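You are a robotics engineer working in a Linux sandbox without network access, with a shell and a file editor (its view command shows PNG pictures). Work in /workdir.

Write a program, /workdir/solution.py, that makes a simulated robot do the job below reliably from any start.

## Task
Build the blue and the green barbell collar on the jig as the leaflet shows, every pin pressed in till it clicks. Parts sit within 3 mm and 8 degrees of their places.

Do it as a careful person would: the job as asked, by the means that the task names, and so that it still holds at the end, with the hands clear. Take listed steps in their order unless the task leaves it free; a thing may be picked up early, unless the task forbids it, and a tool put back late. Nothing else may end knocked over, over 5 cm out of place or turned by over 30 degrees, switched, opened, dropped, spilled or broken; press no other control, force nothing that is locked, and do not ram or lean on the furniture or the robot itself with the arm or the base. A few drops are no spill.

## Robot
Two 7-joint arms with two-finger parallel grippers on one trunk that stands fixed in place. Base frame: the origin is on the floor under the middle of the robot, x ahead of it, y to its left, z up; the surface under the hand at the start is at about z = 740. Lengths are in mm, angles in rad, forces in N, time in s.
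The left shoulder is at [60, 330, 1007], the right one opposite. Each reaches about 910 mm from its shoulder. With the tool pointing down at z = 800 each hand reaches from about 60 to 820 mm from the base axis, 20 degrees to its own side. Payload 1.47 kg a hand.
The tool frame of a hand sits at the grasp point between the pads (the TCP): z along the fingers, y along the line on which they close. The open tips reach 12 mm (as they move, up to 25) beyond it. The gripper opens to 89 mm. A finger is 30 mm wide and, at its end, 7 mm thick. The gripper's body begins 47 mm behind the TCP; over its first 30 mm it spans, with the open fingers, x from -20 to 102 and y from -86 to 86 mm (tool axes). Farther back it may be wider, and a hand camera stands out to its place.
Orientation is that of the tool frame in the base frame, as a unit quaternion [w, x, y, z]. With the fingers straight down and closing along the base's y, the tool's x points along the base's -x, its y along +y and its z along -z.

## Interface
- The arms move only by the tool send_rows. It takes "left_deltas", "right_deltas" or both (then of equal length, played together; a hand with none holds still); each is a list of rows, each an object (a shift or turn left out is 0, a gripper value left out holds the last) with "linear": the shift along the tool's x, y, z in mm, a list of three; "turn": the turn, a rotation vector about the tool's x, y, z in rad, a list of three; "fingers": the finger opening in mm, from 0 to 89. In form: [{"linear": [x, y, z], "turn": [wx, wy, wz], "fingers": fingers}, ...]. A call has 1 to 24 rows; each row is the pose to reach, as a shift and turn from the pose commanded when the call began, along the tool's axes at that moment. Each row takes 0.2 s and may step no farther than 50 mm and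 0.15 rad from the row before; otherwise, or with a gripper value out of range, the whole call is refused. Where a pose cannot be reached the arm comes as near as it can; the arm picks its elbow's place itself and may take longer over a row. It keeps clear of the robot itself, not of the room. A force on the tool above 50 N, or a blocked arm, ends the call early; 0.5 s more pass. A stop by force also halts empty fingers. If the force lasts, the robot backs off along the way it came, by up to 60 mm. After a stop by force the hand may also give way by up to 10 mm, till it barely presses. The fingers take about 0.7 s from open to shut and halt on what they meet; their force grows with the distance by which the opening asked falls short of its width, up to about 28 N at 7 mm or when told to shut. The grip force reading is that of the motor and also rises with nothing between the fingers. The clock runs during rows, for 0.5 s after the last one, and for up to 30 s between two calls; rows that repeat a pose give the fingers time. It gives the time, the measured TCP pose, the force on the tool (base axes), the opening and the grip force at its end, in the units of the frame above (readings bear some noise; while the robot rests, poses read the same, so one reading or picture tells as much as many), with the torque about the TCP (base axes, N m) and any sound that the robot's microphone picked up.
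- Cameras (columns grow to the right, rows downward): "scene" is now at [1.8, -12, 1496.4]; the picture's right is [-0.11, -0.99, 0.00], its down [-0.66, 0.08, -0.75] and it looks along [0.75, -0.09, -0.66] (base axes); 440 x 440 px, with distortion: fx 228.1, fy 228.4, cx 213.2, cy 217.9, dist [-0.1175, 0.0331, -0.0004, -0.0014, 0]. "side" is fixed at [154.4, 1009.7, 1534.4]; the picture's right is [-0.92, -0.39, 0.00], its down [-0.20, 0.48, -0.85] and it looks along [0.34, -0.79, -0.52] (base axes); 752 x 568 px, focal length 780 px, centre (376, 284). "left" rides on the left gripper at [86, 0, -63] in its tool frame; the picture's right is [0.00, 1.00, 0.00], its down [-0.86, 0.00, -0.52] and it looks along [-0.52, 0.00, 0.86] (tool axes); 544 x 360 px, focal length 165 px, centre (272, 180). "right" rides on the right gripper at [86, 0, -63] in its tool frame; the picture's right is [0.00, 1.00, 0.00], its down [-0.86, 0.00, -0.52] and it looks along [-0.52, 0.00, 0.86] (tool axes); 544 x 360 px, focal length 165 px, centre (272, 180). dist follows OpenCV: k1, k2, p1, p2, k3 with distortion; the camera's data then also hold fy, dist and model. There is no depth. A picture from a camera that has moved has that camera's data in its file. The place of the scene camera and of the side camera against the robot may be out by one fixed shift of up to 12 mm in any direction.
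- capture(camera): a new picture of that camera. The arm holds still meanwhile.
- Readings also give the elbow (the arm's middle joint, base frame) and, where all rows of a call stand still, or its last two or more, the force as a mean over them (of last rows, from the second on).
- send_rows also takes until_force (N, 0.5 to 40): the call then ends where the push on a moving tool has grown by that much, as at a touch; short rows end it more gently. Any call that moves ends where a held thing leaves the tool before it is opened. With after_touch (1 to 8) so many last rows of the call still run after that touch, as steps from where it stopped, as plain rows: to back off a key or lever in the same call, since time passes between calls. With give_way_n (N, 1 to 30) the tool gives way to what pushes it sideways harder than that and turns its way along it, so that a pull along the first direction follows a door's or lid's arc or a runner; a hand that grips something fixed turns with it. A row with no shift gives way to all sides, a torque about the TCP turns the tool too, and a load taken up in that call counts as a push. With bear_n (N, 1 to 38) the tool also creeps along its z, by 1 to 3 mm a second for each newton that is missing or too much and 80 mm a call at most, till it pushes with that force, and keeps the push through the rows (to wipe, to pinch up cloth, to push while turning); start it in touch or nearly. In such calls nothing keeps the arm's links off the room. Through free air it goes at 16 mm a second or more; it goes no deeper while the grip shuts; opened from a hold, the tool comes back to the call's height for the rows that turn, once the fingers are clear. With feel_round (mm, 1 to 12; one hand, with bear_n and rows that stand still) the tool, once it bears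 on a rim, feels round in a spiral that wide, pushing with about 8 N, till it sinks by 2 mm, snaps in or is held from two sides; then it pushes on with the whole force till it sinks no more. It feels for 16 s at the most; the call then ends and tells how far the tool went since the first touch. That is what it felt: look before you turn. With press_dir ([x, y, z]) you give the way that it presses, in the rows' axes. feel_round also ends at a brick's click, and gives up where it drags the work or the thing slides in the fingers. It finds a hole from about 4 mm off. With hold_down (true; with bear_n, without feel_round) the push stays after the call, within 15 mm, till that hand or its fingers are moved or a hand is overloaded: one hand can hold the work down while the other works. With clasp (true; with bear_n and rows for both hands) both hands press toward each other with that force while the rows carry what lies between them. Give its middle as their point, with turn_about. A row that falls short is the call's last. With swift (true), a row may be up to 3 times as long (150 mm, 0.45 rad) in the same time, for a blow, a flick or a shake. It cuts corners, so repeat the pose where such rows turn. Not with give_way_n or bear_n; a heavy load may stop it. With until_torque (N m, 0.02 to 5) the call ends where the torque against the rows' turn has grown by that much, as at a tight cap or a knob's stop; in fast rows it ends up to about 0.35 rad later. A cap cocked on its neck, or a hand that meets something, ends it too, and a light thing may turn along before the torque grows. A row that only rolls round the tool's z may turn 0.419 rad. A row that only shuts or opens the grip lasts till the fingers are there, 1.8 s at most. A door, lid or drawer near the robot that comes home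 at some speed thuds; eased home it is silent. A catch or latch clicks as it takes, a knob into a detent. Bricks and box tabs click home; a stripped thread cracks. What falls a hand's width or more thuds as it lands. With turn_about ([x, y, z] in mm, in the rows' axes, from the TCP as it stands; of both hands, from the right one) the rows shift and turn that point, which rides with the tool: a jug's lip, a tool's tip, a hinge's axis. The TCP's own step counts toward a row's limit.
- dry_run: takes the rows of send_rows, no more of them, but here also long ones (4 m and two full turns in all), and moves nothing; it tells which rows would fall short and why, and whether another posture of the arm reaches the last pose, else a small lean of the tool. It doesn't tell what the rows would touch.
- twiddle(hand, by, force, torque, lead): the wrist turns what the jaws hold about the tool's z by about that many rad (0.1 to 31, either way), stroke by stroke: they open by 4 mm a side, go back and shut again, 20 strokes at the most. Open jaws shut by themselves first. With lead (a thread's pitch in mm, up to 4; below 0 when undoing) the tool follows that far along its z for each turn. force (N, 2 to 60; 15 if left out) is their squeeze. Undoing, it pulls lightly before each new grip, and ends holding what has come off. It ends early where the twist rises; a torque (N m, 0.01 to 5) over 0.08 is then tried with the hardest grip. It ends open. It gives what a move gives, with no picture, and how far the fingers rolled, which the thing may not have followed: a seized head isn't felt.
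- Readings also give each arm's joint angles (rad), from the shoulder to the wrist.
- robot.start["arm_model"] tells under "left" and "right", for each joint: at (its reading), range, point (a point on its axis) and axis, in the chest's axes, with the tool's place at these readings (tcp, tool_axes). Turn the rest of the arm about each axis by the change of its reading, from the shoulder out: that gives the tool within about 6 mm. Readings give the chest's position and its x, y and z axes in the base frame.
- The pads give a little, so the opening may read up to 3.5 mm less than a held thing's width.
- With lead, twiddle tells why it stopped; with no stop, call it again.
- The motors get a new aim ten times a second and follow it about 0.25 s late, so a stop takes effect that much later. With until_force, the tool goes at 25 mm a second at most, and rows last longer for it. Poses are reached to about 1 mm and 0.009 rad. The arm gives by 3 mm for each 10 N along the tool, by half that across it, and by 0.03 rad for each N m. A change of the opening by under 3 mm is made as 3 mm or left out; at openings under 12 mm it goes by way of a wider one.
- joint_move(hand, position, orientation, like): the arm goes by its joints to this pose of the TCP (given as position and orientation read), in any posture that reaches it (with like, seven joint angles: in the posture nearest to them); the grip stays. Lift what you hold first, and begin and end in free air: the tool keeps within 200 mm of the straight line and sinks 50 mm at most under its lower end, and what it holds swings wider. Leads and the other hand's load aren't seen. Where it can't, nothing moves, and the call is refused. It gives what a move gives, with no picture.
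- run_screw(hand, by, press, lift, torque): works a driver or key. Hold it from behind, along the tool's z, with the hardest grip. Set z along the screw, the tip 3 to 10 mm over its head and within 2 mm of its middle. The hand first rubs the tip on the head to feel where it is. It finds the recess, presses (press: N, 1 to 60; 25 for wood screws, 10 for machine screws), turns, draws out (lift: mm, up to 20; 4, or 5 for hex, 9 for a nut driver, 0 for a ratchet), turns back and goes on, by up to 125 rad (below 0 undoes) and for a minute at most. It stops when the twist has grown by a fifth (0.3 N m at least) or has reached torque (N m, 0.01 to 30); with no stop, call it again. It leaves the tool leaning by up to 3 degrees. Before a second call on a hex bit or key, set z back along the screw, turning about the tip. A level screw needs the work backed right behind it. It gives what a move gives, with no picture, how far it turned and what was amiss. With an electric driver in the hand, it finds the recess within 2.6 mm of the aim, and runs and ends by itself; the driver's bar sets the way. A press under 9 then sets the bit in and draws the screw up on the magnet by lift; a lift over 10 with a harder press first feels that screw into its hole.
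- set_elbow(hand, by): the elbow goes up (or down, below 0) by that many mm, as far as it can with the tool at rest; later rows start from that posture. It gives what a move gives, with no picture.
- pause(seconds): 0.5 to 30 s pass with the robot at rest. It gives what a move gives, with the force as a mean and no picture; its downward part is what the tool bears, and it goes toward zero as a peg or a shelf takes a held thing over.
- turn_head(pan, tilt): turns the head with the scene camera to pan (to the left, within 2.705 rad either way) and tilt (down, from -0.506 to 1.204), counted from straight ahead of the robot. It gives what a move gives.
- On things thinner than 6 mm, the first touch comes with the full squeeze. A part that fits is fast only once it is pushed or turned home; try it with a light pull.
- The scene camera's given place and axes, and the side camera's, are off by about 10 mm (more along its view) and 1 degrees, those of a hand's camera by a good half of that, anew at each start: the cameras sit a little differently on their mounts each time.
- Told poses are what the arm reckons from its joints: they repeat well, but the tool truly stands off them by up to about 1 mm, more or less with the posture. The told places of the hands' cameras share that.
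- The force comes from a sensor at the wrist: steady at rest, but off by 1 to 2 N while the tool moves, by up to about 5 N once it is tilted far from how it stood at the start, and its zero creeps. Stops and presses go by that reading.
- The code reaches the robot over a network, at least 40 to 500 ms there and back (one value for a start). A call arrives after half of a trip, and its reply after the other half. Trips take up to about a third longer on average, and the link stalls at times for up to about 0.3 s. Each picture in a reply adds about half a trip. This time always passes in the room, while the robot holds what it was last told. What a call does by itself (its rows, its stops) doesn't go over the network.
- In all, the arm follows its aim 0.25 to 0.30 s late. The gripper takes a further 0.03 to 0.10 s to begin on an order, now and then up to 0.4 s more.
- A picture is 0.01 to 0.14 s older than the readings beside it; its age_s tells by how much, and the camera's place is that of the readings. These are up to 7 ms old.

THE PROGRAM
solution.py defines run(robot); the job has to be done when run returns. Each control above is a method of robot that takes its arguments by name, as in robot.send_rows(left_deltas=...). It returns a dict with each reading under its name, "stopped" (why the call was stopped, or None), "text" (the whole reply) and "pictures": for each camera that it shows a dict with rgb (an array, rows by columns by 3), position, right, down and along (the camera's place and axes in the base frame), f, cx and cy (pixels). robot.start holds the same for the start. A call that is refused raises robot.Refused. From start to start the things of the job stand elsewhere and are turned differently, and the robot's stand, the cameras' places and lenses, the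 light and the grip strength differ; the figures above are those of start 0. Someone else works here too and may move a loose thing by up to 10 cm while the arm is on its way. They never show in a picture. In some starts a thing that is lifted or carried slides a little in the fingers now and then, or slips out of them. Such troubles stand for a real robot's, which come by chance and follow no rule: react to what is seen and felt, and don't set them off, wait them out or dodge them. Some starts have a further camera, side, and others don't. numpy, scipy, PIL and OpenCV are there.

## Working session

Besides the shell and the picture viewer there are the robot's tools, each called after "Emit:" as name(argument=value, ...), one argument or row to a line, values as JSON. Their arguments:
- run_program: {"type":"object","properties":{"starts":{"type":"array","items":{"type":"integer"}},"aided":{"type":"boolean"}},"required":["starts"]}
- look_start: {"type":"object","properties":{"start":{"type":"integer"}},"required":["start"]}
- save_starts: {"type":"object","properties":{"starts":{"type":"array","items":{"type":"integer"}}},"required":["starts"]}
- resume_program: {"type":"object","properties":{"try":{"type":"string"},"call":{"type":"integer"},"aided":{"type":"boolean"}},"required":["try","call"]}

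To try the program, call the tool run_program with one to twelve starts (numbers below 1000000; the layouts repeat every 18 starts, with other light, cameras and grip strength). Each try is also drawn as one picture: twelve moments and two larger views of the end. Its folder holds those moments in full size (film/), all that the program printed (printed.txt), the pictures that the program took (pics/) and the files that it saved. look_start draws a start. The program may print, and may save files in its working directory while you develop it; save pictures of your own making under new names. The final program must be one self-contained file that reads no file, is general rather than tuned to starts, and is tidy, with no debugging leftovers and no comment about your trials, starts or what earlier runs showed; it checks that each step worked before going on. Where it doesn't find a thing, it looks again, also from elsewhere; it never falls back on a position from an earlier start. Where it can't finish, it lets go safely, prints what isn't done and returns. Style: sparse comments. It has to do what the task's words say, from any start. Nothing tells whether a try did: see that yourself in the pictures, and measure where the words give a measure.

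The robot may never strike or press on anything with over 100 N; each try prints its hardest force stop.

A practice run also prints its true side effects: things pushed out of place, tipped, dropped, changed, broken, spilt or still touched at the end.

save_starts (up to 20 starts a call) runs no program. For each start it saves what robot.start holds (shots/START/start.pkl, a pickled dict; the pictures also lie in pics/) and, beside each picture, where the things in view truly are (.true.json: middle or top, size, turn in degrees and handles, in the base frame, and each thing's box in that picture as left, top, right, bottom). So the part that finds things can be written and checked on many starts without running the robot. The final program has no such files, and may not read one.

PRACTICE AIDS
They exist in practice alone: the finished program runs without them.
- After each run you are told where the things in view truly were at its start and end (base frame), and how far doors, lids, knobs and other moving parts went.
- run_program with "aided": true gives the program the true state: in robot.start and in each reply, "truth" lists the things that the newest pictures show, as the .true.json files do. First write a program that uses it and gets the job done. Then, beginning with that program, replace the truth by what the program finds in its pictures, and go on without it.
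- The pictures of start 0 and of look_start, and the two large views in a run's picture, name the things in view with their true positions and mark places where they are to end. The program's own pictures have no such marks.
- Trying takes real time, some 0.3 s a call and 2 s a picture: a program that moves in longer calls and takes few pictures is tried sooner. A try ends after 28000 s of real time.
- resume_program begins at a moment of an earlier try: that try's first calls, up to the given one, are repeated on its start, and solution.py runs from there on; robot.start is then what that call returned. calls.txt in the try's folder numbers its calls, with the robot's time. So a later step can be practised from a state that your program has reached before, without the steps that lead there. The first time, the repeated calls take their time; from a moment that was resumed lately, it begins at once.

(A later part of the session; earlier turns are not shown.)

```bash
cd /workdir && cat src/f_bench.py src/g_plan.py
```

```text
# ---------------------------------------------------------------- what is on the table

JAWS = tuple(SLOTS)
KINDS = {'blue': JAWS, 'green': JAWS, 'red': ('lever',)}
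RESTS = {kind: SOLIDS[kind].rests() for kind in JAWS + ('lever', 'pad')}
RESTS['pin'] = [shift(5.97 * Z) @ turn(rad(-84) * Y)]


class Bench:
    """The table with the jig, the rack, the leaflet, the loose parts and the fitted ones."""
    SIDES, FRONT, BACK = 440, -290, 320
    LEAN = turn(rad(60) * X)

    def __init__(self, jig_pose):
        self.jig = Thing('jig', '', jig_pose)
        self.rack = Thing('rack', 'wood', jig_pose @ shift((0, -188, -PLATE)))
        self.leaflet, self.loose, self.fitted, self.hints, self.floor = None, [], [], [], None

    @property
    def table(self):
        return self.jig.pose[2, 3] - PLATE

    @property
    def things(self):
        return [thing for thing in (self.jig, self.rack, self.leaflet) if thing] + self.loose + self.fitted

    def spot(self, x, y):
        """A point on the table, given in the jig's axes."""
        return moved(self.jig.pose, np.array([x, y, -PLATE]))

    def ground(self):
        """Heights to keep above: the table, whatever stands beside it, and the wall behind."""
        key = self.leaflet is None, round(self.table, 1)
        if self.floor is None or self.floor[0] != key:
            x, y = (start + np.arange(count, dtype=np.float32) for start, count in zip(Relief.CORNER, Relief.SIZE))
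            aside, away = (a * x[:, None] + b * y + c for a, b, _, c in inv(self.jig.pose)[:2])
            slope = ((away - 62) * 1.75).clip(0, 280) * ((abs(aside) > self.SIDES + 20) | (abs(aside) < 300) & key[0])
            heights = np.maximum.reduce([slope, 70 * (abs(aside) > self.SIDES + 20), 700 * (away > self.BACK)])
            self.floor = key, np.float32(self.table + heights)
        return self.floor[1]

    def relief(self, *left_out):
        return Relief(self.ground(), [thing for thing in self.things if thing not in left_out])

    def find_leaflet(self, views):
        row = Thing('leaflet row', '', None)
        stances = [self.jig.pose @ flat(0, 0, -PLATE, rad(degrees)) @ self.LEAN for degrees in range(-8, 9, 2)]
        _, row.pose = max((match(views, EdgeCue(), row.solid, stances, self.spot(*place), 24, 3)[0]
                           for place in lattice(range(-120, 121, 40), (105, 145, 185))), key=lambda found: found[0])
        share, count = fit_pose(row, views, [self.jig], (6, 4, 3, 2))
        LOG('leaflet', share, count, (inv(self.jig.pose) @ row.pose)[:3, 3], bearing((inv(self.jig.pose) @ row.pose)[:3, 0]))
        if share > .4:
            self.leaflet = Thing('leaflet', '', row.pose)

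    def level_at(self, point):
        """The height of the jig's plate or else of the table there."""
        x, y, _ = moved(inv(self.jig.pose), point)
        return self.table + PLATE * (abs(x) < 140 and -78 < y < 62)

    def patches(self, view, colour):
        """Places on the table where the view shows that colour and no known thing accounts for it, with their areas."""
        known = [thing for thing in self.things if thing.colour == colour or thing.kind == 'leaflet']
        mask = np.uint8(view.material(colour) > .5) & ~view.cover(known, 4) & ~view.gripper_mask()
        _, _, stats, centres = cv2.connectedComponentsWithStats(cv2.morphologyEx(mask, cv2.MORPH_OPEN, round_kernel(1)))
        for pixels, centre in zip(stats[1:, 4], centres[1:]):
            spot = view.ray_to(centre, self.table + 15)
            x, y, _ = moved(inv(self.jig.pose), spot)
            distance = norm(spot - view.camera[:3, 3])
            if abs(x) < self.SIDES and self.FRONT < y < self.BACK and distance < 480 and pixels * (distance / view.focal) ** 2 > 200:
                yield pixels, spot

    def best_views(self, views, spot, radius, count=3):
        """The views that show most of the surroundings of the spot, from nearest."""
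        ring = spot + radius * RING
        worth = [view.sees(ring, view.cover([self.leaflet] if self.leaflet else [], 0)) ** 2 / norm(spot - view.camera[:3, 3]) for view in views]
        return [views[k] for k in np.argsort(worth)[::-1][:count] if worth[k] > .3 * max(worth)]

    def agreement(self, thing, views):
        """How well the thing's outline fits the patches of its colour."""
        inside, around = [], []
        for view in views:
            like, free = view.material(thing.colour), view.gripper_mask() == 0
            free &= view.cover([other for other in self.things[3:] if other is not thing], 2) == 0
            core, wider = view.cover([thing], 0) > 0, view.cover([thing], 4) > 0
            inside.append(like[core & free])
            around.append(like[wider & ~core & free])
        inside, around = np.concatenate(inside), np.concatenate(around)
        return inside.mean() - around.mean() if min(len(inside), len(around)) > 30 else 0

    def identify(self, views, spot, colour):
        """The part of that colour that lies at the spot, if one fits there."""
        views, best = self.best_views(views, spot, 35), (0, None)
        for toppled in (False, True):
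            guesses = []
            for kind in KINDS[colour]:
                for rest in RESTS[kind][1:] if toppled else RESTS[kind][:1]:
                    stances = [flat(0, 0, self.level_at(spot), rad(degrees)) @ rest for degrees in range(0, 360, 10)]
                    guesses += [(score, Thing(kind, colour, pose))
                                for score, pose in match(views, OutlineCue(colour), SOLIDS[kind], stances, spot, 36)[:2]]
            for score, thing in sorted(guesses, key=lambda guess: -guess[0])[:4]:
                share, _ = fit_pose(thing, views, self.things, (5, 4, 3, 2, 2))
                agreement = self.agreement(thing, views)
                best = max(best, (share * agreement, thing), key=lambda pair: pair[0])
            if best[0] > .55:
                break
        return best[1] if best[0] > .4 else None

    def discover(self, views):
        """Adds the coloured parts that the views show and that are not yet known."""
        for colour in KINDS:
            tried = []
            while True:
                patches = [patch for view in views for patch in self.patches(view, colour)
                           if all(norm(patch[1] - spot) > 25 for spot in tried)]
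                if not patches:
                    break
                tried.append(max(patches, key=lambda patch: patch[0])[1])
                thing = self.identify(views, tried[-1], colour)
                LOG('patch', colour, tried[-1], thing and (thing.kind, thing.pose[2, 2].round(1)))
                if thing:
                    self.loose.append(thing)

    def glints(self, views, on_jig=False):
        """Places where the views agree on something small and colourless that is not yet known, the clearest first."""
        centre = self.spot(0, 0) + (4 + PLATE * on_jig) * Z
        cells = centre + lattice(range(-450, 451, 2), range(-450, 451, 2), [0]).reshape(451, 451, 3)
        total, places = 0, []
        for view in views:
            free = 1 - view.cover(self.things[on_jig:], 3)
            layers, known = view.ground(np.dstack([view.material('steel') * free, free]), centre, 450, 2)
            total = total + layers * (known * (200 / norm(cells - view.camera[:3, 3], axis=2)) ** 3)[..., None]
        x, y, _ = moved(inv(self.jig.pose), cells).transpose(2, 0, 1)
        within = (abs(x) < 140) & (y > -78) & (y < 62) if on_jig else (abs(x) < self.SIDES - 15) & (y > self.FRONT + 18) & (y < self.BACK - 20)
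        peaks = cv2.GaussianBlur(np.float32(total[..., 0] / (total[..., 1] + .08) * within), (0, 0), 3.5)
        while peaks.max() > .3:
            places.append((peaks.max(), cells[np.unravel_index(peaks.argmax(), peaks.shape)]))
            peaks[norm(cells - places[-1][1], axis=2) < 28] = 0
        return places

    def identify_pin(self, views, spot):
        """The pin that lies at the spot in these close views, if there is one."""
        stances = [flat(0, 0, self.level_at(spot), rad(degrees)) @ RESTS['pin'][0] for degrees in range(0, 360, 8)]
        found = match(views, EdgeCue(), SOLIDS['pin'], stances, spot, 24, 1)
        reverse = [guess for guess in found if guess[1][:3, 2] @ found[0][1][:3, 2] < -.8]
        guesses = []
        for score, pose in found[:2] + reverse[:1]:
            pin = Thing('pin', 'steel', pose)
            fit_pose(pin, views, self.things, (3, 2, 2), (2, 2, 1e-3, 1e-5, 1e-5, .1))
            guesses.append((score + support(pin, views, self.things)[0], pin))
        worth, pin = max(guesses, key=lambda guess: guess[0])
        LOG('pin', spot, [round(guess[0], 2) for guess in guesses], pin.middle, SHOW(views[0], [pin], 'pin'))
        apart = all(norm(pin.middle - other.middle) > 7 for other in self.loose)
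        return pin if worth > .62 and apart else None

    def refresh(self, view):
        """Forgets the coloured parts that have left their places in the view, and adds those that have turned up."""
        for thing in [thing for thing in self.loose if thing.colour in KINDS]:
            hidden = view.cover([other for other in self.things[1:] if other is not thing and other.middle[2] > thing.middle[2] - 8], 0)
            if norm(thing.middle - view.camera[:3, 3]) < 300 and view.sees(moved(thing.pose, thing.solid.skin[::9]), hidden) > .6:
                if self.agreement(thing, [view]) < .3:
                    LOG('gone', thing.kind, thing.middle, self.agreement(thing, [view]), SHOW(view, [thing], 'gone'))
                    self.loose.remove(thing)
        self.discover([view])

    def anchor(self, view, load):
        """Corrects the view's place by what it shows of the jig and of the parts on it."""
        def put(slip):
            view.slip = slip.copy()
        near = [thing for thing in self.fitted if thing.colour in KINDS and norm(thing.middle - view.camera[:3, 3]) < 220]
        return adjust(put, (1.5, 1.5, 1), [(view, thing) for thing in [self.jig] + near], self.things + load, (4, 3, 2, 2))


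# ---------------------------------------------------------------- grips and plans

Grip = namedtuple('Grip', 'tool width cost')
Plan = namedtuple('Plan', 'cost arm grip opening goal final')
CROWDING = {-1: np.inf, 0: 7, 1: 3.5, 2: 1.7, 3: .7, 4.5: .2, 6: 0}


def pinches(corner, along, width, lean, cost):
    """The two grips that close across a level direction, leaning towards it, with the fingers' lowest corner there."""
    way = np.sin(lean) * along - np.cos(lean) * Z
    place = corner + 16 * (np.cos(lean) * along + np.sin(lean) * Z) - fingertip(width) * way
    for closing in (np.cross(Z, along), np.cross(along, Z)):
        yield Grip(frame(np.c_[np.cross(closing, way), closing, way], place), width, cost)


def spread_below(depth, lean):
    """From where to where, seen from their lowest corner, leaning fingers touch a wall that they overlap by depth."""
    return 1 - depth * np.tan(lean), min(31 * np.cos(lean), depth / (np.tan(lean) + 1e-6))


def jaw_grips(kind):
    for aside, (low, lean), way in itertools.product(
            (0, 7, -7, 14, -14, 21, -21), ((23.5, 0), (23.5, 8), (23.5, 15), (23.5, 21), (14, 15), (14, 28), (14, 38)), (1, -1)):
        first, last = spread_below(TOP - low, rad(lean))
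        inner = np.sqrt(BORE ** 2 - ((last - first) / 2) ** 2)
        out = np.r_[polar(1, SLOTS[kind] + aside), 0]
        along = way * np.cross(Z, out)
        if lean or way > 0:
            yield from pinches(out * (inner + RIM) / 2 - along * (first + last) / 2 + low * Z, along, RIM - inner, rad(lean),
                               lean / 12 + (aside / 10) ** 2 + (low < 20))


def lever_grips():
    for lean, way in itertools.product((0, 8, 15, 22, 30, 38), (1, -1)):
        if lean == 0 and way < 0:
            continue
        low = 8.5 - lean / 7
        first, last = spread_below(HALF - low, rad(lean))
        out = np.r_[unit(HANDLE[3] - HANDLE[2]), 0]
        for beyond in (1, 3, 5):
            corner = np.r_[HANDLE[2], low] + out * (beyond - first if way > 0 else beyond + last)
            yield from pinches(corner, way * out, 9.1, rad(lean), lean / 10 + beyond / 4)
        for degrees in range(-45, 61, 15):
            out = np.r_[polar(1, degrees), 0]
            yield from pinches(np.r_[EYE, low] + out * (-4 - first if way > 0 else last - 4), way * out, 17, rad(lean), 3 + lean / 10)


def pad_grips():
    for lean, way in ((0, 1), (10, 1), (10, -1), (18, 1), (18, -1)):
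        yield from pinches(np.array([-way * 15 * np.cos(rad(lean)), 1, 29 - lean / 5]), way * X, 8, rad(lean), lean / 8)


def pin_grips():
    """Grips on the head of a lying pin; leaning to its tip, they can stand it upright."""
    lying = RESTS['pin'][0]
    head = moved(lying, HEAD / 2 * Z)
    for lean, way in [(lean, 1) for lean in (0, 10, 20, 24, 28, 32, 42, 47, 52)] + [(lean, -1) for lean in (0, 10, 20, 30, 40)]:
        sine, cosine = np.sin(rad(lean)), np.cos(rad(lean))
        inset = (head[2] - .4) * (cosine - sine) / (cosine + sine)
        for farther in (0, 11) if lean == 0 and way > 0 else (0,):
            corner = np.array([head[0] - way * (inset + farther), 0, .4])
            for grip in pinches(corner, way * X, 11.8, rad(lean), min(abs(lean - 24), abs(lean - 47) + 5, 16) / 8):
                yield grip._replace(tool=inv(lying) @ grip.tool)


def clear_grips(kind, grips):
    """Those grips whose fingers meet nothing of the thing before they are shut on it."""
    return [grip for grip in grips
            if not any(SOLIDS[kind].holds(moved(grip.tool, finger_points(grip.width + more))).any() for more in (2.5, 8))]


GRIPS = {kind: clear_grips(kind, grips) for kind, grips in
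         [(kind, jaw_grips(kind)) for kind in JAWS] + [('lever', lever_grips()), ('pad', pad_grips()), ('pin', pin_grips())]}


class Task:
    """One part to fit: its goals (alike poses), how high it hovers over them, and how it comes in from aside."""

    def __init__(self, name, kind, colour, goals, hover, aside=(0, 0, 0), depth=0):
        self.name, self.kind, self.colour, self.goals = name, kind, colour, goals
        self.hover, self.aside, self.depth = hover, np.array(aside, float), depth


def list_tasks(jig):
    """The leaflet's steps, each for the blue collar on the left boss and the green one on the right."""
    collars = {'blue': jig.pose @ shift(-70 * X), 'green': jig.pose @ shift(70 * X)}
    tasks = []
    for kind, level, hover, aside in (('hinge jaw', 0, 30, (0, 0)), ('catch jaw', 0, 47, (-1, -1.7)),
                                      ('lever jaw', 0, 47, (1, -1.7)), ('lever', 19.3, 28, (0, -1.5))):
        tasks += [Task(f'{colour} {kind}', kind, 'red' if kind == 'lever' else colour, [pose @ shift(level * Z)], hover,
                       pose[:3, :2] @ aside) for colour, pose in collars.items()]
    for colour, pose in collars.items():
        for name, hole, level in (('left', KNUCKLES[0], TOP), ('right', KNUCKLES[1], TOP), ('lever', EYE, 38.8)):
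            goals = [pose @ flat(*hole, level, rad(degrees)) for degrees in range(0, 360, 10)]
            tasks.append(Task(f'{colour} {name} pin', 'pin', 'steel', goals, PIN_LENGTH - HEAD + 6, depth=20))
    for colour, pose in collars.items():
        for kind, degrees in SLOTS.items():
            goal = pose @ turn(rad(degrees - 90) * Z) @ shift(28.8 * Y)
            tasks.append(Task(f'pad of the {colour} {kind}', 'pad', 'black', [goal], TOP + 6, depth=16))
    return tasks


def effort(arm, tool, lift=45):
    """How hard it is for the arm to reach the pose from above."""
    if tool[2, 2] > -.4:
        return np.inf
    return max(arm.strain(tool), arm.strain(shift(lift * Z) @ tool))


class Planner:
    """Chooses the arm and the grip that take a thing to its goal, if need be by way of a free place on the table."""

    def __init__(self, bench, arms, task, thing, failures=()):
        self.bench, self.arms, self.task, self.thing = bench, arms, task, thing
        self.around, self.without = bench.relief(), bench.relief(thing)
        pins = [other for other in bench.loose if other.kind == 'pin' and other is not thing]
        self.firm = bench.relief(*pins) if pins else self.around
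        self.failures = failures
        self.fittings = {}
        for arm, (k, grip) in itertools.product(arms, enumerate(GRIPS[thing.kind])):
            options = [(self.put_cost(arm, grip, shift(task.depth * Z) @ goal), j) for j, goal in enumerate(task.goals)]
            if min(options)[0] < np.inf:
                self.fittings[arm, k] = min(options)[0], task.goals[min(options)[1]]

    def put_cost(self, arm, grip, goal):
        tool = goal @ grip.tool
        cost = effort(arm, tool)
        return cost if cost == np.inf else cost + CROWDING[self.without.room(tool, grip.width + 6)] / 2

    def picks(self):
        for arm, (k, grip) in itertools.product(self.arms, enumerate(GRIPS[self.thing.kind])):
            tool = self.thing.pose @ grip.tool
            cost = effort(arm, tool) + grip.cost + 4 * sum(norm((tool - failed)[:3] * (30, 30, 30, 1)) < 12 for failed in self.failures)
            if cost < np.inf:
                crowding, more = min((min(CROWDING[self.around.room(tool, grip.width + more)], CROWDING[self.firm.room(tool, grip.width + more)] + 4)
                                      + (16 - more) / 8, more) for more in (16, 12, 8))
                if crowding < np.inf:
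                    yield cost + crowding, arm, k, grip, grip.width + more

    def free_places(self):
        """Poses on the table with room all round, not far from the jig."""
        solid, level = self.thing.solid, self.bench.table
        heights = np.uint8(self.without.fine < level + 1)
        room = cv2.distanceTransform(heights, cv2.DIST_L2, 5)
        places = []
        for x, y in lattice(range(-340, 341, 20), range(-200, 101, 20)):
            spot = self.bench.spot(x, y)
            free = min(room[self.without.cells(spot)], y - self.bench.FRONT - 20,
                       *[norm(spot - hint) - 25 for hint in self.bench.hints])
            if free > solid.radius + 12:
                places.append((max(0, solid.radius + 50 - free) / 10 + norm(spot - self.thing.middle) / 200 + abs(spot[0] - 520) / 150, spot))
        chosen = []
        for cost, spot in sorted(places, key=lambda place: place[0]):
            if all(norm(spot - other) > 70 for other in chosen) and sum((other - self.bench.jig.middle)[1] * (spot - self.bench.jig.middle)[1] > 0 for other in chosen) < 3:
                chosen.append(spot)
                for degrees in range(0, 360, 30):
                    pose = turn(rad(degrees) * Z) @ RESTS[self.thing.kind][0]
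                    yield cost, shift(spot - moved(pose, solid.middle) * (1, 1, 0)) @ pose

    def plan(self):
        picks = sorted(self.picks(), key=lambda pick: pick[0])
        plans = [Plan(cost + self.fittings[arm, k][0], arm, grip, opening, self.fittings[arm, k][1], True)
                 for cost, arm, k, grip, opening in picks if (arm, k) in self.fittings]
        if min((plan.cost for plan in plans), default=np.inf) > 7:
            grips = GRIPS[self.thing.kind]
            fittings = sorted(self.fittings, key=lambda key: self.fittings[key][0] + grips[key[1]].cost)[:16]
            for extra, pose in self.free_places():
                onward = min((self.put_cost(arm, grips[k], pose) + grips[k].cost + self.fittings[arm, k][0] for arm, k in fittings), default=np.inf)
                if onward < np.inf:
                    plans += [Plan(4 + extra + cost + self.put_cost(arm, grip, pose) + onward, arm, grip, opening, pose, False)
                              for cost, arm, _, grip, opening in picks[:8]]
        return min((plan for plan in plans if plan.cost < np.inf), key=lambda plan: plan.cost, default=None)
```

```bash
cd /workdir && cat src/h_job.py
```

```text
# ---------------------------------------------------------------- the job

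# Where a camera looks (to its own side and ahead of the jig's middle), from how far, and its yaw and pitch in degrees.
JIG_VIEWS = ((60, -70, 250, 40, 0), (70, -40, 200, 110, 20), (0, -110, 220, 180, -10), (40, -130, 200, 250, 20),
             (20, -60, 210, 320, 0), (70, -10, 170, 260, 10), (60, -100, 200, 100, -15))
TABLE_VIEWS = ((80, 60, 230, 35, 5), (290, 110, 230, 35, 0), (310, -40, 210, 60, 15), (290, -190, 210, 60, 15),
               (80, -220, 210, 60, 15))


class Builder:
    def __init__(self, robot):
        self.link = Link(robot)
        self.arms = [Arm(self.link, side) for side in ('left', 'right')]
        self.bench = None

    def travel(self, arm, pose, fingers=None, rest=0):
        """Takes the hand, and the thing that it holds, over the table to a pose; the other hand waits aside."""
        for other in self.arms:
            if other is not arm and norm((other.pose - other.waiting)[:3, 3]) > 40 and pose is not arm.waiting:
                self.travel(other, other.waiting)
        points = [BODY, finger_points(arm.gap)[::3], finger_points(arm.gap if fingers is None else fingers)[::3]]
        if arm.load:
            points.append(moved(arm.held, arm.load.solid.points[::3]))
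        way = self.bench.relief().route(arm, arm.stances([pose]), np.vstack(points), self.bench.table + 36)
        for leg, (start, end) in enumerate(zip(way, way[1:]), 2):
            if leg == len(way) or norm((end - start) * (1, 1, 1, 50, 50, 50)) > 1:
                stopped = arm.run([start, end], fingers if leg > 2 else None, rest * (leg == len(way)), 35 if arm.load else 45)
                if stopped:
                    raise Setback(stopped)

    def look_at(self, arm, target, distance, yaw, pitch):
        """A view of the target from about that side (0 degrees: from the shoulder), if the arm can take one."""
        relief, options = self.bench.relief(), []
        for farther, tilt, swerve in lattice((0, 15, 35, 60), (0, 8, -8, 16, -16, 28, -28), (0, 25, -25, 60, -60)):
            pose = gaze(target, distance + farther, rad(bearing(target - arm.shoulder) + arm.sign * (yaw + swerve)), rad(pitch + tilt))
            options.append((farther / 25 + abs(tilt) / 8 + abs(swerve) / 25 + arm.strain(pose), pose))
        for cost, pose in sorted(options, key=lambda option: option[0]):
            if cost < np.inf and relief.above(moved(pose, np.vstack([BODY, finger_points(89)]))) > 16:
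                self.travel(arm, pose, 89, rest=2)
                return [arm.look()]
        return []

    def tour(self, arm, stops):
        return [view for x, y, *sight in stops for view in self.look_at(arm, self.bench.spot(-arm.sign * x, y), *sight)]

    def find_jig(self, views):
        stances = [flat(0, 0, 740 + PLATE, rad(degrees - 90)) for degrees in range(-21, 22, 3)]
        score, pose = max((match([view], EdgeCue(), SOLIDS['jig'], stances, np.array([600, -50]), 250, 4)[0] for view in views),
                          key=lambda found: found[0])
        if score < .33:
            raise Setback('the jig is not in sight')
        self.bench = Bench(pose)

    def calibrate(self, arm):
        """Finds how the camera sits on the hand, from views of the jig and a touch of its boss."""
        bench, views = self.bench, self.tour(arm, JIG_VIEWS)
        jig, rack, trials = bench.jig, bench.rack, []
        for height in range(-20, 21, 5):
            arm.mount = shift(height * Z) @ CAMERA
            found = [match([view], EdgeCue(), jig.solid, [jig.pose], jig.middle, 45, 3)[0] for view in views]
            trials.append((sum(score for score, _ in found), height, found))
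        _, height, found = max(trials)
        system = np.vstack([np.c_[np.eye(2), -view.tool[:2, :2]] for view in views])
        x, y, *sideways = np.linalg.lstsq(system, np.concatenate([pose[:2, 3] for _, pose in found]))[0]
        arm.mount, step = shift((*sideways, height)) @ CAMERA, shift((x - jig.pose[0, 3], y - jig.pose[1, 3], 0))
        jig.pose, rack.pose = step @ jig.pose, step @ rack.pose
        self.fit_mount(arm, views, 5, (8, 8, 6, 4, 3, 2))
        boss = moved(jig.pose, np.array([-arm.sign * 70, 0, BOSS_TOP + fingertip(0) + 8]))
        pose = min((flat(*boss, rad(yaw)) @ DOWN for yaw in range(0, 360, 30)), key=arm.strain)
        self.travel(arm, pose, 0)
        arm.settle(pose, .6)
        left = arm.feel(-16 * Z, 4, 2)
        LOG('touch', arm.side, left, jig.pose[:3, 3], arm.pose[:3, 3])
        error = arm.pose[2, 3] - fingertip(0) - BOSS_TOP - jig.pose[2, 3]
        arm.move(shift(20 * Z) @ arm.pose)
        jig.pose, rack.pose = shift(error * Z) @ jig.pose, shift(error * Z) @ rack.pose
        self.fit_mount(arm, views, 1e-3, (4, 3, 2, 2))
        return views

    def fit_mount(self, arm, views, height_spread, reaches):
        jig, rack = self.bench.jig, self.bench.rack
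        mount, jig_pose, rack_pose = arm.mount, jig.pose, rack.pose

        def put(numbers):
            arm.mount = mount @ about(0 * X, numbers[:6])
            jig.pose = jig_pose @ flat(*numbers[6:10])
            rack.pose = rack_pose @ flat(*numbers[10:12], numbers[8], numbers[12])
        spread = [8, 8, 8, .02, .02, .02, 10, 10, height_spread, .05, 10, 10, .05]
        share, _ = adjust(put, spread, list(itertools.product(views, (jig, rack))), [jig, rack], reaches)
        LOG('mount', arm.side, share, arm.mount[:3, 3] - CAMERA[:3, 3], jig.pose[:3, 3])
        if share < .5:
            raise Setback(f'the {arm.side} camera could not be calibrated')

    def prepare(self):
        """Finds the jig, calibrates both cameras on it and surveys the table."""
        views = [View(arm, self.link.readings['pictures'][arm.side], arm.gap) for arm in self.arms]
        self.find_jig(views)
        bench, places = self.bench, []
        for arm in self.arms[::-1]:
            arm.unfold()
        for arm in self.arms:
            views += self.calibrate(arm) + self.tour(arm, TABLE_VIEWS)
            places.append(bench.jig.pose[:3, 3])
        self.arms[0].offset = places[1] - places[0]
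        bench.find_leaflet(views[:2] + [bench.best_views(views[2:], bench.spot(x, 130), 60, 1)[0] for x in (-110, 110)])
        bench.loose += [Thing('pad', 'black', bench.rack.pose @ shift(((k - 2.5) * PITCH, -.6, 0))) for k in range(6)]
        bench.discover(views)
        bench.hints = [spot for clearness, spot in bench.glints(views)[:8] if clearness > .55]

    # ------------------------------------------------------------ finding a part

    def nearest_arm(self, point):
        return min(self.arms, key=lambda arm: norm(point - arm.shoulder) + 60 * (norm((arm.pose - arm.waiting)[:3, 3]) < 40))

    def close_up(self, spot):
        """Looks closely at a place where a pin may lie, and notes the pins there."""
        bench, arm = self.bench, self.nearest_arm(spot)
        views = [view for yaw in (60, 170) for view in self.look_at(arm, spot, 100, yaw, 0)]
        bench.loose = [thing for thing in bench.loose if thing.kind != 'pin' or norm(thing.middle - spot) > 15]
        others = [hint for hint in bench.hints if norm(hint - spot) < 55]
        bench.hints = [hint for hint in bench.hints if norm(hint - spot) >= 55]
        for place in [spot] + others if views else []:
            if all(norm(thing.middle - place) > 22 for thing in bench.loose if thing.kind == 'pin'):
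                pin = bench.identify_pin(views, place)
                bench.loose += [pin] if pin else []

    def search(self, task, round_):
        """Looks for the task's part: first near where one was last, then all over the table, then from other sides."""
        bench = self.bench
        if round_ == 0 and self.last is not None:
            arm = self.nearest_arm(self.last)
            views = [view for yaw in (50, 180, 300) for view in self.look_at(arm, np.r_[self.last[:2], bench.table], 230, yaw, 0)]
        else:
            stops = [(x, y, distance, yaw + 120 * (round_ > 1), pitch) for x, y, distance, yaw, pitch in TABLE_VIEWS + JIG_VIEWS[1:4]]
            views = [view for arm in sorted(self.arms, key=lambda arm: -norm(arm.pose - arm.waiting)) for view in self.tour(arm, stops)]
        bench.discover(views)
        if task.kind == 'pin':
            glints = bench.glints(views)[:8] + bench.glints(views, True)[:3 * (round_ != 1)]
            LOG('glints', [(round(float(c), 2), spot[:2].round()) for c, spot in glints])
            bench.hints = [spot for clearness, spot in glints if clearness > .55 - .1 * round_]

    def find(self, task):
        bench = self.bench
        for round_ in range(4):
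            while task.kind == 'pin' and bench.hints and not any(thing.kind == 'pin' for thing in bench.loose):
                self.close_up(bench.hints.pop(0))
            things = [thing for thing in bench.loose if (thing.kind, thing.colour) == (task.kind, task.colour)]
            if things:
                return min(things, key=lambda thing: norm(thing.middle - task.goals[0][:3, 3]))
            if round_ < 3:
                self.search(task, round_)
        raise Deadlock('its part is nowhere to be seen')

    # ------------------------------------------------------------ taking and putting

    def relocate(self, view, thing):
        """Fits a loose thing to the view from above it."""
        bench = self.bench
        if thing.kind == 'pad':
            share, count = fit_pose(thing, [view], bench.things, (4, 3, 2, 2), (1.5, 1.5, 1e-3, 1e-5, 1e-5, .02))
            there = share > .4
        else:
            share, count = fit_pose(thing, [view], bench.things, (5, 4, 3, 2, 2), (3, 3, 1e-3, 1e-5, 1e-5, .1))
            there = share > .45 and bench.agreement(thing, [view]) > .5
        LOG('relocate', thing.kind, share, count, thing.middle, SHOW(view, [thing], 'pick'))
        if not there:
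            bench.loose.remove(thing)
        bench.refresh(view)
        if thing not in bench.loose:
            raise Setback(f'the {thing.kind} is no longer where it was')

    def pick(self, plan, thing):
        arm, grip, bench = plan.arm, plan.grip, self.bench
        lift = 25 if thing.kind == 'pin' else 45
        self.travel(arm, shift(lift * Z) @ thing.pose @ grip.tool, plan.opening, rest=2)
        if thing.kind != 'pin':
            self.relocate(arm.look(), thing)
        tool = thing.pose @ grip.tool
        self.failures.append(tool)
        if bench.relief(*[other for other in bench.loose if other.kind == 'pin']).room(tool, plan.opening) < 0:
            raise Setback('the fingers have no room')
        arm.settle(shift(min(lift, 30) * Z) @ tool, .6)
        arm.feel((tool - arm.pose)[:3, 3] + 8 * Z, 5)
        arm.settle(shift(8 * Z) @ tool, .4)
        short = arm.feel(-8 * Z if thing.kind != 'pin' else -11 * Z, 4, 2.5) - 3 * (thing.kind == 'pin')
        if short > 2.5:
            raise Setback(f'the fingers met something above the {thing.kind}')
        if thing.kind == 'pin':
            arm.move(shift(.3 * Z) @ arm.pose)
        gap = arm.grip(0)
        LOG('grip', thing.kind, 'short', short, 'gap', gap, 'width', grip.width, 'miss', (arm.pose - tool)[:3, 3], arm.read('force'))
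        bench.loose.remove(thing)
        if not -4 < gap - grip.width < 2.5:
            arm.grip(plan.opening)
            raise Setback(f'the fingers did not get the {thing.kind}')
        self.failures.pop()
        arm.load, arm.held = thing, inv(grip.tool)
        self.width = gap
        arm.move(shift(20 * Z) @ arm.pose, stride=12)

    def check_hold(self, arm):
        if abs(arm.gap - self.width) > 3:
            raise Setback(f'the {arm.load.kind} has slipped')

    def inspect(self, arm):
        """Sees where the hand is over the jig and how the thing sits in the fingers."""
        self.check_hold(arm)
        thing, held, view = arm.load, arm.held, arm.look()
        thing.pose = view.tool @ held
        anchored = self.bench.anchor(view, [thing])
        arm.trust(view)

        def put(motion):
            arm.held = about(18 * Z, motion) @ held
            thing.pose = view.tool @ arm.held
        spread = (2, .7, 1.5, .02, .05, .04) if thing.colour in KINDS else (.7, .5, .7, .01, .02, .01)
        share, count = adjust(put, spread, [(view, thing)], self.bench.things, (5, 4, 3, 2, 2))
        change = arm.held @ inv(held)
        LOG('inspect', thing.kind, 'anchor %.2f %d' % anchored, view.slip, 'held %.2f %d' % (share, count), moved(change, 18 * Z) - 18 * Z, np.degrees(turn_of(change)), SHOW(view, [thing, self.bench.jig] + self.bench.fitted, 'held'))

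    def release(self, arm):
        thing = arm.load
        thing.pose = arm.pose @ arm.held
        arm.load = None
        arm.grip(self.width + 9)
        arm.feel(20 * Z, 8)
        arm.move(shift(35 * Z) @ arm.pose, rest=2)
        return thing

    def put_down(self, arm, pose):
        self.travel(arm, shift(12 * Z) @ pose @ inv(arm.held))
        self.check_hold(arm)
        short = arm.feel(-16 * Z, 4, 2.5)
        LOG('put down', short - 4)
        thing = self.release(arm)
        thing.pose = pose
        self.bench.loose.append(thing)
        if thing.kind == 'pin':
            self.close_up(thing.middle)

    def lower(self, arm, goal, force):
        """Brings the held thing down to the pose, feeling its way. Returns by how much it stays above."""
        arm.feel((goal @ inv(arm.held) - arm.pose)[:3, 3], force, 3.5)
        return (arm.pose @ arm.held - goal)[2, 3]

    def seat(self, arm, task, goal):
        """Sets a jaw or a lever on its pegs or its lug."""
        hover = shift(task.aside + task.hover * Z) @ goal
        self.travel(arm, hover @ inv(arm.held), rest=2)
        self.inspect(arm)
        arm.settle(hover @ inv(arm.held))
        above = self.lower(arm, shift(task.aside + 9 * Z) @ goal, 5)
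        if above > 2:
            raise Setback('it met something on the way down')
        arm.settle(shift(9 * Z) @ goal @ inv(arm.held))
        above = self.lower(arm, shift(-3 * Z) @ goal, 7) - 3
        LOG('seat', above, (inv(goal) @ arm.pose @ arm.held)[:3, 3], arm.read('force'), self.link.clicked)
        if above > 2:
            raise Setback('it does not go down into its place')
        thing = self.release(arm)
        view = arm.look()
        thing.pose = goal
        self.bench.anchor(view, [thing])
        share, count = fit_pose(thing, [view], self.bench.things, (4, 3, 2, 2), (2, 2, 1, .01, .01, .05))
        off = inv(goal) @ thing.pose
        LOG('placed', share, count, thing.middle - moved(goal, thing.solid.middle), np.degrees(turn_of(off)), SHOW(view, [thing], 'placed'))
        thing.pose = goal
        self.bench.fitted.append(thing)

    def start(self, arm, task, goal):
        """Starts a pin in its hole or a pad in its dovetail."""
        hover = shift(task.hover * Z) @ goal
        self.travel(arm, hover @ inv(arm.held), rest=2)
        self.inspect(arm)
        arm.settle(shift(-3 * Z) @ hover @ inv(arm.held))
        above = self.lower(arm, shift(task.depth * Z) @ goal, 6)
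        LOG('start', above, (inv(goal) @ arm.pose @ arm.held)[:3, 3], arm.read('force'))
        if above > 5:
            raise Setback('it does not find its way in')
        thing = self.release(arm)
        LOG('started', SHOW(arm.look(), [thing], 'started'))
        self.bench.fitted.append(thing)
        return thing

    def press(self, arm, thing, goal, force):
        """Pushes the started thing home with the shut fingertips."""
        top = moved(goal, np.array([0, 1.5 * (thing.kind == 'pad'), thing.solid.high[2]])) + fingertip(0) * Z
        high = thing.pose[2, 3] - goal[2, 3] + 6
        yaws = range(0, 360, 15) if thing.kind == 'pin' else bearing(goal[:3, 0]) + np.array([0, 180])
        options = [(effort(hand, flat(*top, rad(yaw)) @ DOWN) + (hand is not arm) + norm(hand.wound(stance_of(hand.pose), hand.read('joint angles')[6], flat(*top, rad(yaw)) @ DOWN)[5] - stance_of(hand.pose)[5]) / 5, hand, flat(*top, rad(yaw)) @ DOWN)
                   for hand in self.arms for yaw in yaws]
        relief = self.bench.relief(thing)
        _, arm, pose = min((option for option in options if relief.above(moved(option[2], BODY)) > 6), key=lambda option: option[0])
        self.travel(arm, shift(high * Z) @ pose, 0)
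        arm.settle(shift(high * Z) @ pose, .6)
        arm.feel(-(high + 2) * Z, 5)
        LOG('touch', (arm.pose - pose)[:3, 3], self.link.clicked)
        arm.feel(-((arm.pose - pose)[2, 3] + force * .4) * Z, force, 2)
        LOG('press', (arm.pose - pose)[:3, 3], arm.read('force'), self.link.clicked, [line for line in self.link.readings['text'].splitlines() if 'sound' in line or 'stop' in line or 'click' in line])
        arm.move(shift(30 * Z) @ arm.pose, rest=1)
        thing.pose = goal
        LOG('pressed', SHOW(arm.look(), [thing], 'pressed'))

    def recover(self):
        for arm in self.arms:
            if arm.load and abs(arm.gap - self.width) > 3:
                self.last, arm.load = arm.pose[:3, 3], None
            if arm.pose[2, 3] < self.bench.table + 110:
                arm.feel(40 * Z, 15)

    def carry_out(self, task):
        plan = None
        for _ in range(8):
            try:
                if not any(arm.load for arm in self.arms):
                    thing = self.find(task)
                    self.last = thing.middle
                    plan = Planner(self.bench, self.arms, task, thing, self.failures).plan()
                    if plan is None:
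                        raise Deadlock('no grip reaches its part')
                    LOG('PLAN', task.name, plan.arm.side, plan.cost, plan.final, 'opening', plan.opening, 'lean', np.degrees(np.arccos(-(thing.pose @ plan.grip.tool)[2, 2])), np.degrees(np.arccos(-(plan.goal @ plan.grip.tool)[2, 2])))
                    self.pick(plan, thing)
                if not plan.final:
                    self.put_down(plan.arm, plan.goal)
                elif task.depth:
                    self.press(plan.arm, self.start(plan.arm, task, plan.goal), plan.goal, 38 if task.kind == 'pin' else 20)
                    return
                else:
                    self.seat(plan.arm, task, plan.goal)
                    return
            except Setback as setback:
                LOG('SETBACK', setback)
                self.recover()
        raise Deadlock('it went wrong too often')

    def build(self):
        self.prepare()
        for task in list_tasks(self.bench.jig):
            self.last, self.failures = None, []
            if task.name == 'blue left pin':
                self.search(task, 1)
            self.carry_out(task)
        for arm in self.arms:
            self.travel(arm, arm.waiting, 89)


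def run(robot):
    Builder(robot).build()
```

```bash
cd /workdir && cat dev/log.py dev/show.py dev/lib.py dev/plans.py dev/build.py; ls runs/010_start15 runs/010_start4; wc runs/010_start*/log.txt
```

```text
import pickle, time, traceback
np.set_printoptions(suppress=True, linewidth=200, precision=1)
_log = open('log.txt', 'w'); _t0 = time.time(); _shots = []; _links = []; _shows = []; _builders = []
def LOG(*a):
    print('%4.0f #%d' % (_links[-1].readings['clock'] if _links else 0, _links[-1].count if _links else 0), *[round(float(x), 2) if isinstance(x, (float, np.floating)) else x for x in a], file=_log, flush=True)
def SHOW(view, things, tag):
    _shows.append((view.number, view.slip.copy(), [(t.kind, t.colour, t.pose.copy()) for t in things], tag)); return 'S%d' % (len(_shows) - 1)
_li, _lc = Link.__init__, Link.call
def _init(self, robot): _li(self, robot); _links.append(self); self.count = 0
def _call(self, control, **k):
    self.count += 1; r = _lc(self, control, **k)
    extra = [l for l in r['text'].splitlines() if not l.startswith(('left_', 'right_', 'clock', 'chest', 'head pan')) and 'as was asked' not in l and l.strip()]
    if extra: LOG('   >', ' | '.join(extra)[:300])
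    return r
Link.__init__, Link.call = _init, _call
_vi = View.__init__
def _view(self, arm, picture, gap):
    _vi(self, arm, picture, gap); self.number = len(_shots); _shots.append((arm.side, picture, gap))
    if self.number > 1: arm.link.count += 1
View.__init__ = _view
_bi = Builder.__init__
def _binit(self, robot): _bi(self, robot); _builders.append(self)
Builder.__init__ = _binit
_run = run
def run(robot):
    try: _run(robot)
    except Exception as e:
        LOG(traceback.format_exc()); print('FAILED', repr(e)[:100])
    b = _builders[-1]; LOG('END real', time.time() - _t0)
    out = {'arms': {a.side: (a.mount, a.offset) for a in b.arms}, 'things': [(t.kind, t.colour, t.pose) for t in b.bench.things], 'shows': _shows}
    pickle.dump((robot.start, _shots, out), open('shots.pkl', 'wb'))
# python dev/show.py RUNDIR sel [crop] ; sel = comma list of S numbers, ranges a-b or tags
exec(open('/workdir/dev/lib.py').read())
d=glob.glob('/workdir/runs/'+sys.argv[1]+'*')[0]; b,V,out=load_run(d); S=out['shows']; crop=int(sys.argv[3]) if len(sys.argv)>3 else 400; zoom=float(sys.argv[4]) if len(sys.argv)>4 else 2; ks=[]
for w in sys.argv[2].split(','):
    ks+=[k for k,s in enumerate(S) if s[3]==w] if w.isalpha() else list(range(int(w.split('-')[0]),int(w.split('-')[-1])+1))
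ims=[]
for k in ks:
    n,slip,T,tag=S[k]; v=V[n]; v.slip=slip; T=[Thing(*t) for t in T]
    im=overlay(v,T if not os.environ.get('BARE') else [],zoom,crop or None,at=T[0].middle).copy(); cv2.putText(im,'S%d %s %s'%(k,tag,T[0].kind),(3,14),0,.5,(255,0,255),1); ims.append(im)
sheet(ims,max(1,min(len(ims),1600//ims[0].shape[1])),'/workdir/v/a.png')
# offline access to the program's parts
import sys,pickle,glob,time,os
sys.path.insert(0,'/workdir/dev')
from rect import sheet,en
for _f in sorted(glob.glob('/workdir/src/[a-z]_*.py')): exec(compile(open(_f).read(),_f,'exec'))
np.set_printoptions(suppress=True,linewidth=200,precision=2)
class FakeRobot:
    def __init__(s,start): s.start=start
def start_of(n): return pickle.load(open(f'/workdir/shots/{n}/start.pkl','rb'))
def truth_of(n):
    import json
    out={}
    for f in glob.glob(f'/workdir/shots/{n}/pics/*.true.json'):
        for t in json.load(open(f))['things']: out[(t['name'],tuple(t['centre']))]=t
    return list(out.values())
def overlay(v,things,k=3,crop=None,mask=False,scene=None,at=None):
    im=cv2.resize(en(v.image),None,fx=k,fy=k,interpolation=cv2.INTER_CUBIC); al=[]
    if mask:
        for c in cv2.findContours(cv2.resize(v.gripper_mask(),None,fx=k,fy=k,interpolation=cv2.INTER_NEAREST),cv2.RETR_LIST,cv2.CHAIN_APPROX_NONE)[0]: cv2.polylines(im,[c],True,(0,255,255),1)
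    for t in things:
        P,uv,n=v.trace(t,things if scene is None else scene,2)
        if len(P)==0: continue
        d,w=v.find_steps(uv,n,2)
        for p,dd,ww in zip(uv,d,w):
            a=(p+.5)*k-.5; al.append(a)
            cv2.circle(im,tuple(np.round(a*8).astype(int)),7,(255,255,0) if ww>0 and abs(dd)<.7 else (255,0,0),-1,cv2.LINE_AA,3)
    if crop:
        c=(np.mean(al,0) if at is None and al else v.project(np.array(at if at is not None else things[0].middle,float))*k).astype(int); x=int(np.clip(c[0]-crop//2,0,im.shape[1]-crop)); y=int(np.clip(c[1]-crop//2,0,im.shape[0]-crop)); im=im[y:y+crop,x:x+crop]
    return im
def load_cal(n):
    d,m,J,R=pickle.load(open('/workdir/dev/cal.pkl','rb'))[n]
    st,shots=pickle.load(open(d+'/shots.pkl','rb')); L=Link(FakeRobot(st)); arms={h:Arm(L,h) for h in ('left','right')}
    for h in arms: arms[h].mount=m[h]
    V=[]
    for tag,h,pic,gap in shots: v=View(arms[h],pic,gap); v.tag=tag; V.append(v)
    jig=Thing('jig','',J); rack=Thing('rack','wood',R)
    for h in arms:
        W=[v for v in V if v.arm.side==h]
        def put(x):
            for v in W: v.slip=x.copy()
        adjust(put,[2,2,2],[(v,t) for v in W if v.tag=='cal' for t in (jig,rack)],[jig,rack],(4,2))
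    V0=[View(arms[h],st['pictures'][h],89) for h in arms]
    return st,arms,V,V0,jig,rack
def plane(v,T,x0,x1,y0,y1,s):
    g=lattice(np.arange(y1,y0,-1/s),np.arange(x0,x1,1/s),[0])[:,[1,0,2]]; n=len(np.arange(y1,y0,-1/s))
    return en(cv2.remap(v.image,np.float32(v.project(moved(T,g))).reshape(n,-1,2),None,cv2.INTER_CUBIC))

def LOG(*a): print(*[round(float(x),2) if isinstance(x,(float,np.floating)) else x for x in a])
OFF={'hinge jaw':(0,25.5),'catch jaw':(-23.7,-12.7),'lever jaw':(23.7,-12.7),'lever':(-18,-36),'pin':(0,0)}
def bench_of(n):
    if n in (0,):
        st,shots,out=pickle.load(open(f'/workdir/runs/008_start{n}/shots.pkl','rb')); L=Link(FakeRobot(st)); arms={h:Arm(L,h) for h in ('left','right')}
        V=[View(arms[h],p,g) for h,p,g in shots]
        for h in arms:
            arms[h].mount=out[h]['mount']; arms[h].offset=(out['left']['jig']-out[h]['jig'])[:3,3]
        b=Bench(out['left']['jig']); b.rack.pose=out['left']['rack']; return b,V
    st,arms,V,V0,jig,rack=load_cal(n); b=Bench(jig.pose); b.rack.pose=rack.pose
    return b,V0+V

def full_bench(n):
    b,V=bench_of(n); lp,ps=pickle.load(open('/workdir/dev/parts.pkl','rb'))[n]
    b.leaflet=Thing('leaflet','',lp); b.loose=[Thing(*p) for p in ps]+[Thing('pad','black',b.rack.pose@shift(((k-2.5)*PITCH,-.6,0))) for k in range(6)]
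    return b,V
def load_run(d):
    st,shots,out=pickle.load(open(d+'/shots.pkl','rb')); L=Link(FakeRobot(st)); arms={h:Arm(L,h) for h in ('left','right')}
    for h in arms: arms[h].mount,arms[h].offset=out['arms'][h]
    class Lazy(dict):
        def __missing__(s,k): h,p,g=shots[k]; s[k]=View(arms[h],p,g); return s[k]
    T=[Thing(*t) for t in out['things']]; b=Bench(T[0].pose); b.rack=T[1]; b.leaflet=T[2]; b.loose=T[3:]
    return b,Lazy(),out
import time; t0=time.time()
exec(open('/workdir/dev/lib.py').read())
print('load',time.time()-t0,{k:len(g) for k,g in GRIPS.items()})
LF=[(50.7,112.8,-3),(-55.7,121.3,0),(0,122,0),(0,122,0),(0,122,0),(-73.6,69.8,-1.3),(-98.5,84.3,2),(0,122,0),(0,125,0),(0,122,0),(12,101,0),(0,122,0),(0,124,0),(0,122,0),(35,121,0),(-60,125,0),(57,125,0),(0,122,0)]
def truth_bench(n):
    st=start_of(n); L=Link(FakeRobot(st)); arms=[Arm(L,h) for h in ('left','right')]
    T=truth_of(n); pads=np.array([t['centre'] for t in T if t['name']=='rubber pad']); J=flat(pads[:,0].mean()+188,pads[:,1].mean(),748.2,-np.pi/2)
    b=Bench(J); b.leaflet=Thing('leaflet','',J@flat(LF[n][0],LF[n][1],-PLATE,rad(LF[n][2]))@b.LEAN)
    b.loose=[Thing('pad','black',b.rack.pose@shift(((k-2.5)*PITCH,-.6,0))) for k in range(6)]
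    for t in T:
        k=t['name'].replace('locking ','')
        if k in JAWS+('lever',): b.loose.append(Thing(k,'red' if k=='lever' else 'blue' if t['centre'][1]>J[1,3] else 'green',flat(*t['centre'][:2],740,rad(t.get('yaw',t.get('turn'))))@shift(-np.r_[OFF[k],0])))
    return b,arms
if __name__=='__main__':
  for n in range(18):
    b,arms=truth_bench(n); out=[]; t0=time.time()
    for task in list_tasks(b.jig):
        if task.kind=='pin': b.fitted.append(Thing('pin','steel',task.goals[0])); continue
        th=min((t for t in b.loose if t.kind==task.kind and t.colour==task.colour),key=lambda t:norm(t.middle-task.goals[0][:3,3])); s=''
        for k in range(3):
            P=Planner(b,arms,task,th); p=P.plan()
            if not p: s+='NONE(%d,%d)'%(len(list(P.picks())),len(P.fittings)); break
            s+='%s%.0f'%(p.arm.side[0].upper() if p.final else p.arm.side[0],p.cost); th.pose=p.goal
            if p.final: break
        th.pose=task.goals[0]; b.loose.remove(th); b.fitted.append(th); out.append(s)
    print(n,' '.join(out),'t%.0f'%(time.time()-t0))
# python dev/build.py [extra dev files...]  -> solution.py
import sys,glob
s=''.join(open(f).read() for f in sorted(glob.glob('/workdir/src/[a-z]_*.py')))
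for f in sys.argv[1:]: s+='\n\n'+open(f).read()
open('/workdir/solution.py','w').write(s); compile(s,'solution.py','exec'); print(len(s.splitlines()),'lines')
runs/010_start15:
calls.txt
film
film.png
log.txt
pics
printed.txt
shots.pkl
solution.py

runs/010_start4:
calls.txt
film
film.png
log.txt
pics
printed.txt
shots.pkl
solution.py
  668  9702 51502 runs/010_start15/log.txt
  349  4833 25995 runs/010_start4/log.txt
 1017 14535 77497 total
```

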